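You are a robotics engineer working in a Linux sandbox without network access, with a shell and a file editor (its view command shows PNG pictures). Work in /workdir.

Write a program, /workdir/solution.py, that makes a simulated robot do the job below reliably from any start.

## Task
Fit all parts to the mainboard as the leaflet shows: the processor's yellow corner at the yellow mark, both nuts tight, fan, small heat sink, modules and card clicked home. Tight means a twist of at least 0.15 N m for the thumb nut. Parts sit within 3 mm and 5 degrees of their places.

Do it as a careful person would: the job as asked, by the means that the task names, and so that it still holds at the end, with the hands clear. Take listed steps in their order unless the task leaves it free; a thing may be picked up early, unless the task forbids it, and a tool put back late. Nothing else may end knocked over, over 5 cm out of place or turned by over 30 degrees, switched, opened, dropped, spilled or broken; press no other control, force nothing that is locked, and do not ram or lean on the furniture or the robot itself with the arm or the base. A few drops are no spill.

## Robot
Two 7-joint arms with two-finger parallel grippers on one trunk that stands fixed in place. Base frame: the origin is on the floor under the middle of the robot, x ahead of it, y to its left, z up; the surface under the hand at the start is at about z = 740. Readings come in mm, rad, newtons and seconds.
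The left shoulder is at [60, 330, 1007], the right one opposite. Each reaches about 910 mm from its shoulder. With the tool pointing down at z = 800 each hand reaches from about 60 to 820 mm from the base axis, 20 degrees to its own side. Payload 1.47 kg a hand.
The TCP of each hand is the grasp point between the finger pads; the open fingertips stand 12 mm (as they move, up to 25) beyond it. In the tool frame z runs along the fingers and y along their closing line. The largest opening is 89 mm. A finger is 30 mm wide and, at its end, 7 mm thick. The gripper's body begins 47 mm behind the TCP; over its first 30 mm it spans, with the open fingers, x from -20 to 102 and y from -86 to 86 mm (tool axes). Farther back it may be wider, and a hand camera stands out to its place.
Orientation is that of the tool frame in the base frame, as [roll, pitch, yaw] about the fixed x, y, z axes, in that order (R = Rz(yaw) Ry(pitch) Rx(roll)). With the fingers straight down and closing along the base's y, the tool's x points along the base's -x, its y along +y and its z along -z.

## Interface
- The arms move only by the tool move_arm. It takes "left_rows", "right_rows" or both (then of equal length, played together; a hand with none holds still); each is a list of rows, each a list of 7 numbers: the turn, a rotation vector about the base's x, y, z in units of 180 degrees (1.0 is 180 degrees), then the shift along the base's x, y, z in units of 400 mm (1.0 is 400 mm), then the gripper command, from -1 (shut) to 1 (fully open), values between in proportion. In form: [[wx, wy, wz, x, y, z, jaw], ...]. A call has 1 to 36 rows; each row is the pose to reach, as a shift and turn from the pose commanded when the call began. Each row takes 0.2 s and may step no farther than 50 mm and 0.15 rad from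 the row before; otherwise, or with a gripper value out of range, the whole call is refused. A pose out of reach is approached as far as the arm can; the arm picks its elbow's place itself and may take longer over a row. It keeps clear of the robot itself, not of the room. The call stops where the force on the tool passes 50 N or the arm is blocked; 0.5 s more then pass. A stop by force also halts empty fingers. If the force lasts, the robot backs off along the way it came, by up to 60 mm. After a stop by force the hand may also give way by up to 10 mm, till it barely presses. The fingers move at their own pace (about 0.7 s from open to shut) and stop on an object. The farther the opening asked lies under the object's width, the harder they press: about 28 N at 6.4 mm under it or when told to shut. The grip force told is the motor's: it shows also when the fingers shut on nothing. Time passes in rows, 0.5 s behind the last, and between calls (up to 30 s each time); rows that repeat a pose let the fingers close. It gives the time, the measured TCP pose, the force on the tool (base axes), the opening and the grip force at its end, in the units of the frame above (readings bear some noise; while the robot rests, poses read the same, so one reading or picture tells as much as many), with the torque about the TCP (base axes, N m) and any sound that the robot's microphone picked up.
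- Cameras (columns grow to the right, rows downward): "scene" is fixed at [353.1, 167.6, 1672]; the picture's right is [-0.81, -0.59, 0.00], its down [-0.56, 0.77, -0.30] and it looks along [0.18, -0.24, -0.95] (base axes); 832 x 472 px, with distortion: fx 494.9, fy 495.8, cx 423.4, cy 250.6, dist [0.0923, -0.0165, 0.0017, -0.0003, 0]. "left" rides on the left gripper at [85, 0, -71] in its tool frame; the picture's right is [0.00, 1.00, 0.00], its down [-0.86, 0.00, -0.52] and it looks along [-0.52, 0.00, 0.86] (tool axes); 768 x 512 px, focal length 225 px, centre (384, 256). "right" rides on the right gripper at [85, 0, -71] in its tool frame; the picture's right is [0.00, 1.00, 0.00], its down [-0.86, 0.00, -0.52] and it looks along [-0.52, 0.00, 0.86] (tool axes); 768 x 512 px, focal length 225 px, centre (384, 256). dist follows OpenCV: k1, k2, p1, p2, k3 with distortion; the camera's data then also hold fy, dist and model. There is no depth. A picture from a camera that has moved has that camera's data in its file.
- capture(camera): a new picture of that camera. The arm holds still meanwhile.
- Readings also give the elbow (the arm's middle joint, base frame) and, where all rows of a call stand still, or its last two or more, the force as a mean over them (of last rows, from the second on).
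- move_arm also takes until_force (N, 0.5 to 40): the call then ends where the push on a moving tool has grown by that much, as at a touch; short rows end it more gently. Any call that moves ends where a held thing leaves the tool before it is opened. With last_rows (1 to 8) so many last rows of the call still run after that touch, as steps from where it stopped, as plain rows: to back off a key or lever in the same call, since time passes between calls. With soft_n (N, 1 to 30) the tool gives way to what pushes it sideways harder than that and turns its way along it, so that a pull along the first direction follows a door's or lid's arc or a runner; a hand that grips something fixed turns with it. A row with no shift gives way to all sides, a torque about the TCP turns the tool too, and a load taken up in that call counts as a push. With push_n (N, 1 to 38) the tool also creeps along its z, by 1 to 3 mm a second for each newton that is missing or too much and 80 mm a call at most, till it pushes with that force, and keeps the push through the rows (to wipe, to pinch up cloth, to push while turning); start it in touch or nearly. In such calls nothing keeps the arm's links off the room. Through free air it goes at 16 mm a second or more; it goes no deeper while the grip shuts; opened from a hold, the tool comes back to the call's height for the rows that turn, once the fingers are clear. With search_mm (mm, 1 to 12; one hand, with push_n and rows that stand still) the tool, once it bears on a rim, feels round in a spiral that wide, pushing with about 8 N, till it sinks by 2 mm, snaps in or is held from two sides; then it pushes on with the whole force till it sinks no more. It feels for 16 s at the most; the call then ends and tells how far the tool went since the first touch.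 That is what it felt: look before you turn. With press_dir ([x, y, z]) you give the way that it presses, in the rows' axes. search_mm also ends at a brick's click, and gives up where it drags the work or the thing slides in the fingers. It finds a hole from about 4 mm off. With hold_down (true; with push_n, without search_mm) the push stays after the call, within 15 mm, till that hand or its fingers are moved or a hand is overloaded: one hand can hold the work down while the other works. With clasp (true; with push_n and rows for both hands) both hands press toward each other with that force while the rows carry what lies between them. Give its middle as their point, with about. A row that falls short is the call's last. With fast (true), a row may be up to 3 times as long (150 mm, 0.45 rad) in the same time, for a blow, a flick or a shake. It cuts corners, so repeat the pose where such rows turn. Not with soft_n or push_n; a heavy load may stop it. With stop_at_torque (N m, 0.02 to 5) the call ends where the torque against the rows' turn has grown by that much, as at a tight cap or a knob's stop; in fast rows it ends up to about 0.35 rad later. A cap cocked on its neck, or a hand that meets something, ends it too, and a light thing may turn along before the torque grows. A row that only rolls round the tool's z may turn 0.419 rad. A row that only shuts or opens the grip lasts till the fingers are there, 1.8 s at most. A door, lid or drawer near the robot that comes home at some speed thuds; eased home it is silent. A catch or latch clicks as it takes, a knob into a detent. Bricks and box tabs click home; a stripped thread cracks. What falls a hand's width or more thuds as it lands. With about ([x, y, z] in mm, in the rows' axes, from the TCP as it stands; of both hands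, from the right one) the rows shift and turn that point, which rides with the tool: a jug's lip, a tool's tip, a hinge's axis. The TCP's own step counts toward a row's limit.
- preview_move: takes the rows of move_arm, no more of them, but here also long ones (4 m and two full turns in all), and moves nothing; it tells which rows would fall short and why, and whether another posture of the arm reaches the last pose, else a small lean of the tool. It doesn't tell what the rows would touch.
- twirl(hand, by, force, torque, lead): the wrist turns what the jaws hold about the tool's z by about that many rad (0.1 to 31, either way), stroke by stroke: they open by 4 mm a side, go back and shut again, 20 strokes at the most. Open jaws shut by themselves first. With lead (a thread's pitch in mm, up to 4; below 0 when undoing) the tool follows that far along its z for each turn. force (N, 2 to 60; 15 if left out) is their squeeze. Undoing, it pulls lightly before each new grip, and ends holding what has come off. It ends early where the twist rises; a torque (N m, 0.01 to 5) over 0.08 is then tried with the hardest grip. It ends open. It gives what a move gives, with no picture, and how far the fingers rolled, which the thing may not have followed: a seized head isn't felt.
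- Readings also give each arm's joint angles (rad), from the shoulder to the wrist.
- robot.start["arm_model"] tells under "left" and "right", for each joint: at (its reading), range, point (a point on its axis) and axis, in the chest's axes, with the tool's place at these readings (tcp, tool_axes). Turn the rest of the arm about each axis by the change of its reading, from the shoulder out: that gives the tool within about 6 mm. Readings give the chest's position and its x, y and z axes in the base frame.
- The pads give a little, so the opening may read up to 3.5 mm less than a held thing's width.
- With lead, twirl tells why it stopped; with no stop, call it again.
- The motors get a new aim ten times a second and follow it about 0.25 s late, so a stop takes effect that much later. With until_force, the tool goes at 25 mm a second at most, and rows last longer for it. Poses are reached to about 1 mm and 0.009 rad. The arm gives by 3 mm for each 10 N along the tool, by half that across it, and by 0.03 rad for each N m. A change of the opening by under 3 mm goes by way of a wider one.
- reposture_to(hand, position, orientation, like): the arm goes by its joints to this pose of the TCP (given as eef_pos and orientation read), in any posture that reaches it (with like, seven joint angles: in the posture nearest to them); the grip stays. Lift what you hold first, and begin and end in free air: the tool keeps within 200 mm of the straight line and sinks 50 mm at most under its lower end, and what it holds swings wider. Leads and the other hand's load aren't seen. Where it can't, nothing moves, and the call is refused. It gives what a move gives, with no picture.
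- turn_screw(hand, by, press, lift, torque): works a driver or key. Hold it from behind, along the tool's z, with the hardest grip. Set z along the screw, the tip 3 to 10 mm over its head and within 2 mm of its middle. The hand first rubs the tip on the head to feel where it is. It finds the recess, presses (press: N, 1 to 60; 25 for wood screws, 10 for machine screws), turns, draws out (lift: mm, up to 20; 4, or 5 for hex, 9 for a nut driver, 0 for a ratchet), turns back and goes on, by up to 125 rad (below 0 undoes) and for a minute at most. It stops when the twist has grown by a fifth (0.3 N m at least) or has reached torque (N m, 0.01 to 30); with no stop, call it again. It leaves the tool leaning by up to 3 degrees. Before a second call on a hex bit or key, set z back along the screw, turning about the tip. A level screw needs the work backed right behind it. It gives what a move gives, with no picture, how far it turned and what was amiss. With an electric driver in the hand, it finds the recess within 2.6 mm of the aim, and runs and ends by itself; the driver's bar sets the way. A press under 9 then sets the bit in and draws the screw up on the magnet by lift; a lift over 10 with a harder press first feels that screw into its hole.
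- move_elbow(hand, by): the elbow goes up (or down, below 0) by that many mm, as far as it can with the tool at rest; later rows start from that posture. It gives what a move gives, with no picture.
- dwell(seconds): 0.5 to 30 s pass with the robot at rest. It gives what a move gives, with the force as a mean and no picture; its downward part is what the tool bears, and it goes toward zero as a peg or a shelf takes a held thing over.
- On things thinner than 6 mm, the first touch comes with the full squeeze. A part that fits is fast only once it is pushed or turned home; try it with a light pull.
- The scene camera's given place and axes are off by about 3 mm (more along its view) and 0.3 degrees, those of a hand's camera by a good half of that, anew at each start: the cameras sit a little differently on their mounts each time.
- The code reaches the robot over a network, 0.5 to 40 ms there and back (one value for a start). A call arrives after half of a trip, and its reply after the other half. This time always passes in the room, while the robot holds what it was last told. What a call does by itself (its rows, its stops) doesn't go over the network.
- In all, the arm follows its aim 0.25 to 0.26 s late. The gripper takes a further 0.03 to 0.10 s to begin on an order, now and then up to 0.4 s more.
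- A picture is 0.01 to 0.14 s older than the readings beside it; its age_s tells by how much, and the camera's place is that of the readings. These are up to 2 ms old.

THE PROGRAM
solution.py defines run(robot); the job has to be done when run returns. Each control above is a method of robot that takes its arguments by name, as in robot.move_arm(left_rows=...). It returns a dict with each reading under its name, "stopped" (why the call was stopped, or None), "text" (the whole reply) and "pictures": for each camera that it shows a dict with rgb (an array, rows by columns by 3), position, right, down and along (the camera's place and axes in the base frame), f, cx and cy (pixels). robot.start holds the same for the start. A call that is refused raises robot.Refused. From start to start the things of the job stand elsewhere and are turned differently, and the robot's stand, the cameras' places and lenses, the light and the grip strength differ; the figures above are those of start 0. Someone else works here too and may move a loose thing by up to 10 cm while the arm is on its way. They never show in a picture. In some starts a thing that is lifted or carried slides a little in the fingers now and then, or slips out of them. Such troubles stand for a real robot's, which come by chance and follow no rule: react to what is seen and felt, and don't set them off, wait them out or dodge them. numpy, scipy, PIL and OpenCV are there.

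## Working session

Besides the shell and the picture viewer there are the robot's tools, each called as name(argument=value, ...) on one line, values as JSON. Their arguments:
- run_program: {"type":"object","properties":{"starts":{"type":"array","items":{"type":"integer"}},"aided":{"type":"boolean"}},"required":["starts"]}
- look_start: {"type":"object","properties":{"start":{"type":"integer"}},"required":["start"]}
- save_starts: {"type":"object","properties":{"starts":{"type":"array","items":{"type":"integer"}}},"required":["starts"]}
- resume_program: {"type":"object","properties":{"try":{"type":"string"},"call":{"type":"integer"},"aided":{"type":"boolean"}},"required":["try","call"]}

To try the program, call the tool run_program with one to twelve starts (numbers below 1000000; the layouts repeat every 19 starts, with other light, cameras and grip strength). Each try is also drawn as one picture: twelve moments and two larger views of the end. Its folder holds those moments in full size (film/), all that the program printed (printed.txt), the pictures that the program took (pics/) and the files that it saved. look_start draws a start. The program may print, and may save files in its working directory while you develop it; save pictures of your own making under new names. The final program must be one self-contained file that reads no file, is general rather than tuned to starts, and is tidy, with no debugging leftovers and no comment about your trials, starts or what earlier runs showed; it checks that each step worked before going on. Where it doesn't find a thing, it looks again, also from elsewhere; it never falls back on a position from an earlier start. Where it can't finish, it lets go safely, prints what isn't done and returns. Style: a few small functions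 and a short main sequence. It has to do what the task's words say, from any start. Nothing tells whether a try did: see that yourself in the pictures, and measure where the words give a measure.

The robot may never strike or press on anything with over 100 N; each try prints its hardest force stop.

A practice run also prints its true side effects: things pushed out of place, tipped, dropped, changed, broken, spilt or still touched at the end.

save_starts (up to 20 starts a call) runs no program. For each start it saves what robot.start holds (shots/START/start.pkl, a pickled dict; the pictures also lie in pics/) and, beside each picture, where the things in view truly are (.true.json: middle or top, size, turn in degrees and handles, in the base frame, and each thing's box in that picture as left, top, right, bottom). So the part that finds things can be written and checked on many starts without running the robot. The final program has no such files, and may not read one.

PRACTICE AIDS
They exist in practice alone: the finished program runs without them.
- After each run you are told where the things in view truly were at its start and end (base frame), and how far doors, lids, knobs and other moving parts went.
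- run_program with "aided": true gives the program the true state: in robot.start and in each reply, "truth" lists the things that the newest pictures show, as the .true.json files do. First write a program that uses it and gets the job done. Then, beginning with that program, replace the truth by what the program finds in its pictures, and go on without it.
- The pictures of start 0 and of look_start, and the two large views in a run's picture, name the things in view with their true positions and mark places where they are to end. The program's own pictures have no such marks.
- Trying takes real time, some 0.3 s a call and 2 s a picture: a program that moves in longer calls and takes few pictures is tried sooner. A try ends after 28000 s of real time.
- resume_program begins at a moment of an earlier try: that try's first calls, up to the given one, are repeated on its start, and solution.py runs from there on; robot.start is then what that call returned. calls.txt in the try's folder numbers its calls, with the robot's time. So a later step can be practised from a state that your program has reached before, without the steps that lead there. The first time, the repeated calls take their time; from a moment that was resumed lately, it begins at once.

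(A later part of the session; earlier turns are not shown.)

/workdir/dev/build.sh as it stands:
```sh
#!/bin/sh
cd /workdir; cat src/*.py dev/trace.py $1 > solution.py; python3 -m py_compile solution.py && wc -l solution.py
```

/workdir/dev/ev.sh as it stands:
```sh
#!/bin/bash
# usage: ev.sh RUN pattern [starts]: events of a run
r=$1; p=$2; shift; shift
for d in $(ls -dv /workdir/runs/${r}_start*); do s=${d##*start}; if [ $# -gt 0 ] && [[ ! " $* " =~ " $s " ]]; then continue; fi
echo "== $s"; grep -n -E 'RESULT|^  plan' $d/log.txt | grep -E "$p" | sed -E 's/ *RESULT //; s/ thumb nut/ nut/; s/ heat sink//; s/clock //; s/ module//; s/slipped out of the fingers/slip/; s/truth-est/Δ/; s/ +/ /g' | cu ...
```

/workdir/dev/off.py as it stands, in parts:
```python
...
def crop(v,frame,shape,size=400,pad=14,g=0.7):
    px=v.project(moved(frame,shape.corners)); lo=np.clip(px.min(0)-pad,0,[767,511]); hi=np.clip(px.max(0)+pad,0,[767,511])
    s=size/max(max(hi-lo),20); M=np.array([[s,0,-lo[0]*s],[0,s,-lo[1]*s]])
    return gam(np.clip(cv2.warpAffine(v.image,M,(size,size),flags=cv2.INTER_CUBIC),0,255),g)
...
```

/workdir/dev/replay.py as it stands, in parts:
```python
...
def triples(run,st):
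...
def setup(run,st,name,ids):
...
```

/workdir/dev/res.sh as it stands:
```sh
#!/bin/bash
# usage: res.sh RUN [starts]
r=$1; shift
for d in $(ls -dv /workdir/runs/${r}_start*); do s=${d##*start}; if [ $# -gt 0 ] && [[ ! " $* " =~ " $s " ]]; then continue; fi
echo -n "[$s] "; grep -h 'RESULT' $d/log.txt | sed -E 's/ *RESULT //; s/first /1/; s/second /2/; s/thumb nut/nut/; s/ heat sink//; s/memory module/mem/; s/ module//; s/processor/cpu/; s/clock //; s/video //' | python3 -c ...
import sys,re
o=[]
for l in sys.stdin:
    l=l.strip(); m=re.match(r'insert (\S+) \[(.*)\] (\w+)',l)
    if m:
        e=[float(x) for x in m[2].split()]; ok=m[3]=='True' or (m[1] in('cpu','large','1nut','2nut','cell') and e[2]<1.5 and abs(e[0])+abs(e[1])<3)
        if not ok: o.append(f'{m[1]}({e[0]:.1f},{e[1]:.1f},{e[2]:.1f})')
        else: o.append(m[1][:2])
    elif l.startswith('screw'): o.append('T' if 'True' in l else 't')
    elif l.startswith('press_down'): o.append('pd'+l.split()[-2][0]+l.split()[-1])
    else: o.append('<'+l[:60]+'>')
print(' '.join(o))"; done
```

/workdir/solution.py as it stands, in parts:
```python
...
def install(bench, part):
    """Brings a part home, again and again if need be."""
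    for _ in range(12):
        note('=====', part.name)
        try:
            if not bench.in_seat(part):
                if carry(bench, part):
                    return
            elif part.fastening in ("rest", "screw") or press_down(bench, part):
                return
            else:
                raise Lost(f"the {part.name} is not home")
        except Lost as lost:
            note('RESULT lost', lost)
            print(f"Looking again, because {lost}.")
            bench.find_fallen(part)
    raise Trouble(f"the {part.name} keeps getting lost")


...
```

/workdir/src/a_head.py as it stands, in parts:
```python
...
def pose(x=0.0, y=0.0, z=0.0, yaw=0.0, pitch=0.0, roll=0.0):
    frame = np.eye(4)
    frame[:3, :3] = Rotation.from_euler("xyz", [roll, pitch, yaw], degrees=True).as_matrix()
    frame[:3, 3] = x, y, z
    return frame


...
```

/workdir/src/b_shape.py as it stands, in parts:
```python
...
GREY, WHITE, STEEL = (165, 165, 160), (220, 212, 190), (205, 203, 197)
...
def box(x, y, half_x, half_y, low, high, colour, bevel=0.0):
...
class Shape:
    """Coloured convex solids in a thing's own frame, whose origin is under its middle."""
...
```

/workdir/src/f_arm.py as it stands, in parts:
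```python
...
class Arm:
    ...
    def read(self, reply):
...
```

```bash
cd /workdir; (cat dev/slippy.py; echo "def run(robot): drill(robot, ('first thumb', 'fan', 'small'))") > /tmp/x.py; dev/build.sh /tmp/x.py; sed -i 's/^            print(f"Looking again/            pass  # print(f"Looking again/' solution.py
```

```text
1742 solution.py
```

run_program(starts=[156,157,158,159,160,161,162,163], aided=true)

```text
start 156: the program ran to its end; ended at 880 s after 385 calls; force stops 0; side effects: none; picture: runs/023_start156/film.png
truly, at the start (base frame, mm): mainboard middle [544.0, 19.0, 762.0], turned -80.0 degrees; processor middle [448.0, -136.0, 761.0], turned -91.0 degrees; large heat sink middle [679.0, -174.0, 755.0], turned 3.0 degrees; clock cell middle [500.0, -136.0, 758.0], turned -91.0 degrees; thumb nut middle [439.0, -190.0, 764.0], turned -91.0 degrees; thumb nut middle [485.0, -191.0, 764.0], turned -91.0 degrees; processor fan middle [627.0, 181.0, 747.0], turned -25.0 degrees; small heat sink middle [721.0, 148.0, 749.0], turned -57.0 degrees; flash module middle [546.0, -163.0, 767.0], turned -91.0 degrees; video card middle [476.0, 162.0, 777.0], turned -4.0 degrees; memory module middle [481.0, 235.0, 764.0], turned -4.0 degrees; memory module middle [479.0, 200.0, 764.0], turned -4.0 degrees; parts holder middle [492.0, -161.0, 751.0], turned -91.0 degrees; card holder middle [479.0, 200.0, 749.0], turned -94.0 degrees; blue plug middle [590.0, -284.0, 746.0], turned -90.0 degrees; blue lead middle [467.0, -323.0, 742.0]
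truly, at the end (base frame, mm): mainboard middle [544.0, 19.0, 762.0], turned -80.0 degrees; large heat sink middle [563.0, 22.0, 782.0], turned 100.0 degrees; clock cell middle [500.0, -135.0, 758.0], turned -91.0 degrees; thumb nut middle [439.0, -190.0, 764.0], turned -91.0 degrees; thumb nut middle [601.0, -39.0, 770.0], turned 117.0 degrees; processor fan middle [563.0, 22.0, 800.0], turned -79.0 degrees; small heat sink middle [737.0, 248.0, 753.0], turned -7.0 degrees; flash module middle [546.0, -162.0, 767.0], turned -91.0 degrees; video card middle [476.0, 162.0, 777.0], turned -4.0 degrees; memory module middle [481.0, 235.0, 764.0], turned -4.0 degrees; memory module middle [479.0, 200.0, 764.0], turned -4.0 degrees; blue lead middle [467.0, -323.0, 742.0]; card holder middle [479.0, 200.0, 749.0], turned -94.0 degrees; red lead middle [467.0, -438.0, 742.0]; parts holder middle [492.0, -161.0, 751.0], turned -91.0 degrees; blue plug middle [590.0, -284.0, 746.0], turned -90.0 degrees

start 157: the program ran to its end; ended at 1383 s after 464 calls; force stops 0; side effects: none; picture: runs/023_start157/film.png
truly, at the start (base frame, mm): mainboard middle [559.0, -33.0, 762.0], turned -99.0 degrees; processor middle [484.0, -184.0, 761.0], turned -88.0 degrees; large heat sink middle [698.0, -228.0, 755.0], turned 131.0 degrees; clock cell middle [536.0, -181.0, 758.0], turned -88.0 degrees; thumb nut middle [477.0, -238.0, 764.0], turned -88.0 degrees; thumb nut middle [523.0, -237.0, 764.0], turned -88.0 degrees; processor fan middle [618.0, 135.0, 747.0], turned 126.0 degrees; small heat sink middle [738.0, 63.0, 749.0], turned -83.0 degrees; flash module middle [583.0, -205.0, 767.0], turned -88.0 degrees; video card middle [481.0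, 105.0, 777.0], turned -1.0 degrees; memory module middle [482.0, 178.0, 764.0], turned -1.0 degrees; memory module middle [482.0, 143.0, 764.0], turned -1.0 degrees; card holder middle [482.0, 143.0, 749.0], turned -91.0 degrees; parts holder middle [529.0, -207.0, 751.0], turned -88.0 degrees; large red button middle [508.0, 410.0, 755.0], turned -90.0 degrees; large green button middle [568.0, 410.0, 755.0], turned -90.0 degrees
truly, at the end (base frame, mm): mainboard middle [559.0, -33.0, 762.0], turned -99.0 degrees; large heat sink middle [577.0, -36.0, 782.0], turned 81.0 degrees; clock cell middle [536.0, -180.0, 758.0], turned -88.0 degrees; thumb nut middle [477.0, -237.0, 764.0], turned -88.0 degrees; thumb nut middle [579.0, -73.0, 764.0], turned -69.0 degrees; processor fan middle [577.0, -36.0, 800.0], turned 81.0 degrees; small heat sink middle [554.0, 34.0, 766.0], turned -98.0 degrees; flash module middle [582.0, -205.0, 767.0], turned -88.0 degrees; video card middle [481.0, 105.0, 777.0], turned -1.0 degrees; memory module middle [482.0, 178.0, 764.0], turned -1.0 degrees; memory module middle [482.0, 143.0, 764.0], turned -1.0 degrees; blue lead middle [468.0, -373.0, 742.0]; large red button middle [508.0, 410.0, 755.0], turned -90.0 degrees; parts holder middle [528.0, -206.0, 751.0], turned -88.0 degrees; large green button middle [568.0, 410.0, 755.0], turned -90.0 degrees; red lead middle [467.0, -487.0, 742.0]

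start 158: the program ran to its end; ended at 604 s after 270 calls; force stops 0; side effects: none; picture: runs/023_start158/film.png
truly, at the start (base frame, mm): mainboard middle [600.0, -29.0, 762.0], turned -86.0 degrees; processor middle [421.0, -209.0, 761.0], turned -80.0 degrees; large heat sink middle [659.0, -221.0, 755.0], turned -137.0 degrees; clock cell middle [471.0, -198.0, 758.0], turned -80.0 degrees; thumb nut middle [422.0, -264.0, 764.0], turned -80.0 degrees; thumb nut middle [467.0, -256.0, 764.0], turned -80.0 degrees; processor fan middle [734.0, 161.0, 747.0], turned 95.0 degrees; small heat sink middle [741.0, 25.0, 749.0], turned 78.0 degrees; flash module middle [521.0, -216.0, 767.0], turned -80.0 degrees; video card middle [484.0, 118.0, 777.0], turned -3.0 degrees; memory module middle [488.0, 190.0, 764.0], turned -3.0 degrees; memory module middle [486.0, 155.0, 764.0], turned -3.0 degrees; card holder middle [486.0, 156.0, 749.0], turned -93.0 degrees; parts holder middle [468.0, -225.0, 751.0], turned -80.0 degrees; large red button middle [508.0, 410.0, 755.0], turned -90.0 degrees; large green button middle [568.0, 410.0, 755.0], turned -90.0 degrees
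truly, at the end (base frame, mm): mainboard middle [600.0, -29.0, 762.0], turned -86.0 degrees; large heat sink middle [618.0, -27.0, 782.0], turned -86.0 degrees; clock cell middle [472.0, -198.0, 758.0], turned -80.0 degrees; thumb nut middle [423.0, -264.0, 764.0], turned -80.0 degrees; thumb nut middle [621.0, -77.0, 794.0], turned 79.0 degrees; processor fan middle [618.0, -27.0, 800.0], turned 93.0 degrees; small heat sink middle [580.0, 36.0, 766.0], turned -176.0 degrees; flash module middle [522.0, -215.0, 767.0], turned -80.0 degrees; video card middle [484.0, 118.0, 777.0], turned -3.0 degrees; memory module middle [488.0, 190.0, 764.0], turned -3.0 degrees; memory module middle [486.0, 155.0, 764.0], turned -3.0 degrees; blue lead middle [468.0, -373.0, 742.0]; parts holder middle [469.0, -225.0, 751.0], turned -80.0 degrees; large red button middle [508.0, 410.0, 755.0], turned -90.0 degrees; large blue button middle [508.0, 470.0, 755.0], turned -90.0 degrees; large green button middle [568.0, 410.0, 755.0], turned -90.0 degrees

start 159: the program ran to its end; ended at 707 s after 311 calls; force stops 0; side effects: none; picture: runs/023_start159/film.png
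truly, at the start (base frame, mm): mainboard middle [588.0, -36.0, 762.0], turned -91.0 degrees; processor middle [446.0, -191.0, 761.0], turned -98.0 degrees; large heat sink middle [680.0, -213.0, 755.0], turned 79.0 degrees; clock cell middle [497.0, -196.0, 758.0], turned -98.0 degrees; thumb nut middle [430.0, -243.0, 764.0], turned -98.0 degrees; thumb nut middle [476.0, -250.0, 764.0], turned -98.0 degrees; processor fan middle [699.0, 161.0, 747.0], turned -7.0 degrees; small heat sink middle [657.0, 86.0, 749.0], turned -74.0 degrees; flash module middle [539.0, -228.0, 767.0], turned -98.0 degrees; video card middle [528.0, 103.0, 777.0], turned -9.0 degrees; memory module middle [539.0, 175.0, 764.0], turned -9.0 degrees; memory module middle [534.0, 140.0, 764.0], turned -9.0 degrees; parts holder middle [486.0, -221.0, 751.0], turned -98.0 degrees; blue lead middle [468.0, -373.0, 742.0]; card holder middle [534.0, 141.0, 749.0], turned -99.0 degrees; blue plug middle [591.0, -334.0, 746.0], turned -90.0 degrees
truly, at the end (base frame, mm): mainboard middle [588.0, -37.0, 762.0], turned -91.0 degrees; large heat sink middle [605.0, -36.0, 782.0], turned 89.0 degrees; clock cell middle [497.0, -196.0, 758.0], turned -98.0 degrees; thumb nut middle [430.0, -243.0, 764.0], turned -98.0 degrees; thumb nut middle [605.0, -87.0, 794.0], turned -151.0 degrees; processor fan middle [605.0, -36.0, 800.0], turned 179.0 degrees; small heat sink middle [574.0, 30.0, 767.0], turned -90.0 degrees; flash module middle [539.0, -228.0, 767.0], turned -98.0 degrees; video card middle [528.0, 103.0, 777.0], turned -9.0 degrees; memory module middle [539.0, 175.0, 764.0], turned -9.0 degrees; memory module middle [534.0, 140.0, 764.0], turned -9.0 degrees; blue lead middle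 [468.0, -373.0, 742.0]; large red button middle [508.0, 410.0, 755.0], turned -90.0 degrees; parts holder middle [486.0, -221.0, 751.0], turned -98.0 degrees; large blue button middle [508.0, 470.0, 755.0], turned -90.0 degrees; red lead middle [467.0, -487.0, 742.0]

start 160: the program ran to its end; ended at 717 s after 310 calls; force stops 0; side effects: none; picture: runs/023_start160/film.png
truly, at the start (base frame, mm): mainboard middle [662.0, 80.0, 762.0], turned -92.0 degrees; processor middle [539.0, -97.0, 761.0], turned -71.0 degrees; large heat sink middle [781.0, -74.0, 755.0], turned -163.0 degrees; clock cell middle [588.0, -78.0, 758.0], turned -71.0 degrees; thumb nut middle [549.0, -150.0, 764.0], turned -71.0 degrees; thumb nut middle [592.0, -136.0, 764.0], turned -71.0 degrees; processor fan middle [788.0, 231.0, 747.0], turned -162.0 degrees; small heat sink middle [723.0, 213.0, 749.0], turned 179.0 degrees; flash module middle [640.0, -88.0, 767.0], turned -71.0 degrees; video card middle [597.0, 219.0, 777.0], turned -8.0 degrees; memory module middle [607.0, 291.0, 764.0], turned -8.0 degrees; memory module middle [602.0, 256.0, 764.0], turned -8.0 degrees; parts holder middle [589.0, -105.0, 751.0], turned -71.0 degrees; blue lead middle [568.0, -273.0, 742.0]; blue plug middle [691.0, -234.0, 746.0], turned -90.0 degrees; blue plug middle [691.0, -312.0, 746.0], turned -90.0 degrees
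truly, at the end (base frame, mm): mainboard middle [662.0, 80.0, 762.0], turned -92.0 degrees; large heat sink middle [680.0, 78.0, 782.0], turned -92.0 degrees; clock cell middle [588.0, -78.0, 758.0], turned -71.0 degrees; thumb nut middle [549.0, -150.0, 764.0], turned -71.0 degrees; thumb nut middle [678.0, 29.0, 794.0], turned -21.0 degrees; processor fan middle [680.0, 78.0, 800.0], turned 179.0 degrees; small heat sink middle [650.0, 146.0, 766.0], turned 88.0 degrees; flash module middle [640.0, -88.0, 767.0], turned -72.0 degrees; video card middle [597.0, 219.0, 777.0], turned -8.0 degrees; memory module middle [607.0, 291.0, 764.0], turned -8.0 degrees; memory module middle [602.0, 256.0, 764.0], turned -8.0 degrees; blue lead middle [568.0, -273.0, 742.0]; red lead middle [567.0, -387.0, 742.0]; card holder middle [602.0, 257.0, 749.0], turned -98.0 degrees; large red button middle [608.0, 510.0, 755.0], turned -90.0 degrees; blue plug middle [691.0, -312.0, 746.0], turned -90.0 degrees

start 161: the program ran to its end; ended at 787 s after 322 calls; force stops 0; side effects: none; picture: runs/023_start161/film.png
truly, at the start (base frame, mm): mainboard middle [624.0, 24.0, 762.0], turned -92.0 degrees; processor middle [504.0, -170.0, 761.0], turned -97.0 degrees; large heat sink middle [711.0, -166.0, 755.0], turned 38.0 degrees; clock cell middle [556.0, -174.0, 758.0], turned -97.0 degrees; thumb nut middle [489.0, -223.0, 764.0], turned -97.0 degrees; thumb nut middle [535.0, -228.0, 764.0], turned -97.0 degrees; processor fan middle [744.0, 211.0, 747.0], turned 102.0 degrees; small heat sink middle [791.0, -11.0, 749.0], turned 158.0 degrees; flash module middle [598.0, -206.0, 767.0], turned -97.0 degrees; video card middle [613.0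, 175.0, 777.0], turned -1.0 degrees; memory module middle [614.0, 248.0, 764.0], turned -1.0 degrees; memory module middle [614.0, 213.0, 764.0], turned -1.0 degrees; parts holder middle [545.0, -199.0, 751.0], turned -97.0 degrees; blue lead middle [517.0, -323.0, 742.0]; blue plug middle [640.0, -284.0, 746.0], turned -90.0 degrees; card holder middle [614.0, 213.0, 749.0], turned -91.0 degrees
truly, at the end (base frame, mm): mainboard middle [624.0, 24.0, 762.0], turned -92.0 degrees; large heat sink middle [641.0, 24.0, 782.0], turned 89.0 degrees; clock cell middle [556.0, -175.0, 758.0], turned -97.0 degrees; thumb nut middle [489.0, -223.0, 764.0], turned -97.0 degrees; thumb nut middle [640.0, -27.0, 794.0], turned 154.0 degrees; processor fan middle [641.0, 24.0, 800.0], turned 89.0 degrees; small heat sink middle [611.0, 90.0, 766.0], turned -2.0 degrees; flash module middle [598.0, -206.0, 767.0], turned -97.0 degrees; video card middle [613.0, 175.0, 777.0], turned -1.0 degrees; memory module middle [614.0, 248.0, 764.0], turned -1.0 degrees; memory module middle [614.0, 213.0, 764.0], turned -1.0 degrees; blue lead middle [517.0, -323.0, 742.0]; red lead middle [517.0, -438.0, 742.0]; parts holder middle [545.0, -200.0, 751.0], turned -97.0 degrees; large red button middle [558.0, 460.0, 755.0], turned -90.0 degrees; blue plug middle [640.0, -284.0, 746.0], turned -90.0 degrees

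start 162: the program ran to its end; ended at 621 s after 283 calls; force stops 0; side effects: none; picture: runs/023_start162/film.png
truly, at the start (base frame, mm): mainboard middle [597.0, 58.0, 762.0], turned -86.0 degrees; processor middle [504.0, -94.0, 761.0], turned -84.0 degrees; large heat sink middle [756.0, 6.0, 755.0], turned 107.0 degrees; clock cell middle [556.0, -87.0, 758.0], turned -84.0 degrees; thumb nut middle [502.0, -149.0, 764.0], turned -84.0 degrees; thumb nut middle [548.0, -144.0, 764.0], turned -84.0 degrees; processor fan middle [771.0, 231.0, 747.0], turned 26.0 degrees; small heat sink middle [783.0, 167.0, 749.0], turned 2.0 degrees; flash module middle [604.0, -108.0, 767.0], turned -84.0 degrees; video card middle [601.0, 214.0, 777.0], turned -8.0 degrees; memory module middle [611.0, 286.0, 764.0], turned -8.0 degrees; memory module middle [606.0, 251.0, 764.0], turned -8.0 degrees; parts holder middle [551.0, -114.0, 751.0], turned -84.0 degrees; blue lead middle [518.0, -273.0, 742.0]; blue plug middle [641.0, -234.0, 746.0], turned -90.0 degrees; blue plug middle [641.0, -312.0, 746.0], turned -90.0 degrees
truly, at the end (base frame, mm): mainboard middle [597.0, 58.0, 762.0], turned -86.0 degrees; large heat sink middle [616.0, 60.0, 782.0], turned 94.0 degrees; clock cell middle [556.0, -88.0, 758.0], turned -84.0 degrees; thumb nut middle [501.0, -149.0, 764.0], turned -84.0 degrees; thumb nut middle [619.0, 9.0, 794.0], turned 0.0 degrees; processor fan middle [616.0, 60.0, 800.0], turned 94.0 degrees; small heat sink middle [577.0, 123.0, 766.0], turned 5.0 degrees; flash module middle [601.0, -110.0, 767.0], turned -84.0 degrees; video card middle [601.0, 214.0, 777.0], turned -8.0 degrees; memory module middle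 [611.0, 286.0, 764.0], turned -8.0 degrees; memory module middle [606.0, 251.0, 764.0], turned -8.0 degrees; blue lead middle [518.0, -273.0, 742.0]; red lead middle [517.0, -387.0, 742.0]; card holder middle [606.0, 252.0, 749.0], turned -98.0 degrees; blue plug middle [641.0, -312.0, 746.0], turned -90.0 degrees; red plug middle [641.0, -348.0, 746.0], turned -90.0 degrees

start 163: the program ran to its end; ended at 572 s after 271 calls; force stops 0; side effects: none; picture: runs/023_start163/film.png
truly, at the start (base frame, mm): mainboard middle [597.0, -83.0, 762.0], turned -98.0 degrees; processor middle [423.0, -249.0, 761.0], turned -96.0 degrees; large heat sink middle [739.0, -269.0, 755.0], turned -98.0 degrees; clock cell middle [474.0, -252.0, 758.0], turned -96.0 degrees; thumb nut middle [409.0, -302.0, 764.0], turned -96.0 degrees; thumb nut middle [455.0, -307.0, 764.0], turned -96.0 degrees; processor fan middle [733.0, 116.0, 747.0], turned 38.0 degrees; small heat sink middle [753.0, -22.0, 749.0], turned 71.0 degrees; flash module middle [518.0, -282.0, 767.0], turned -96.0 degrees; video card middle [581.0, 59.0, 777.0], turned -4.0 degrees; memory module middle [586.0, 132.0, 764.0], turned -4.0 degrees; memory module middle [584.0, 97.0, 764.0], turned -4.0 degrees; parts holder middle [464.0, -277.0, 751.0], turned -96.0 degrees; card holder middle [584.0, 97.0, 749.0], turned -94.0 degrees; large red button middle [508.0, 360.0, 755.0], turned -90.0 degrees; large green button middle [568.0, 360.0, 755.0], turned -90.0 degrees
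truly, at the end (base frame, mm): mainboard middle [597.0, -83.0, 762.0], turned -98.0 degrees; large heat sink middle [614.0, -86.0, 782.0], turned -98.0 degrees; clock cell middle [475.0, -252.0, 758.0], turned -95.0 degrees; thumb nut middle [410.0, -302.0, 764.0], turned -95.0 degrees; thumb nut middle [608.0, -135.0, 794.0], turned -159.0 degrees; processor fan middle [614.0, -86.0, 800.0], turned 82.0 degrees; small heat sink middle [591.0, -16.0, 766.0], turned -8.0 degrees; flash module middle [518.0, -282.0, 767.0], turned -95.0 degrees; video card middle [581.0, 59.0, 777.0], turned -4.0 degrees; memory module middle [586.0, 132.0, 764.0], turned -4.0 degrees; memory module middle [584.0, 97.0, 764.0], turned -4.0 degrees; parts holder middle [464.0, -277.0, 751.0], turned -95.0 degrees; large red button middle [508.0, 360.0, 755.0], turned -90.0 degrees; blue lead middle [468.0, -423.0, 742.0]; large green button middle [568.0, 360.0, 755.0], turned -90.0 degrees; large purple button middle [568.0, 420.0, 755.0], turned -90.0 degrees
```

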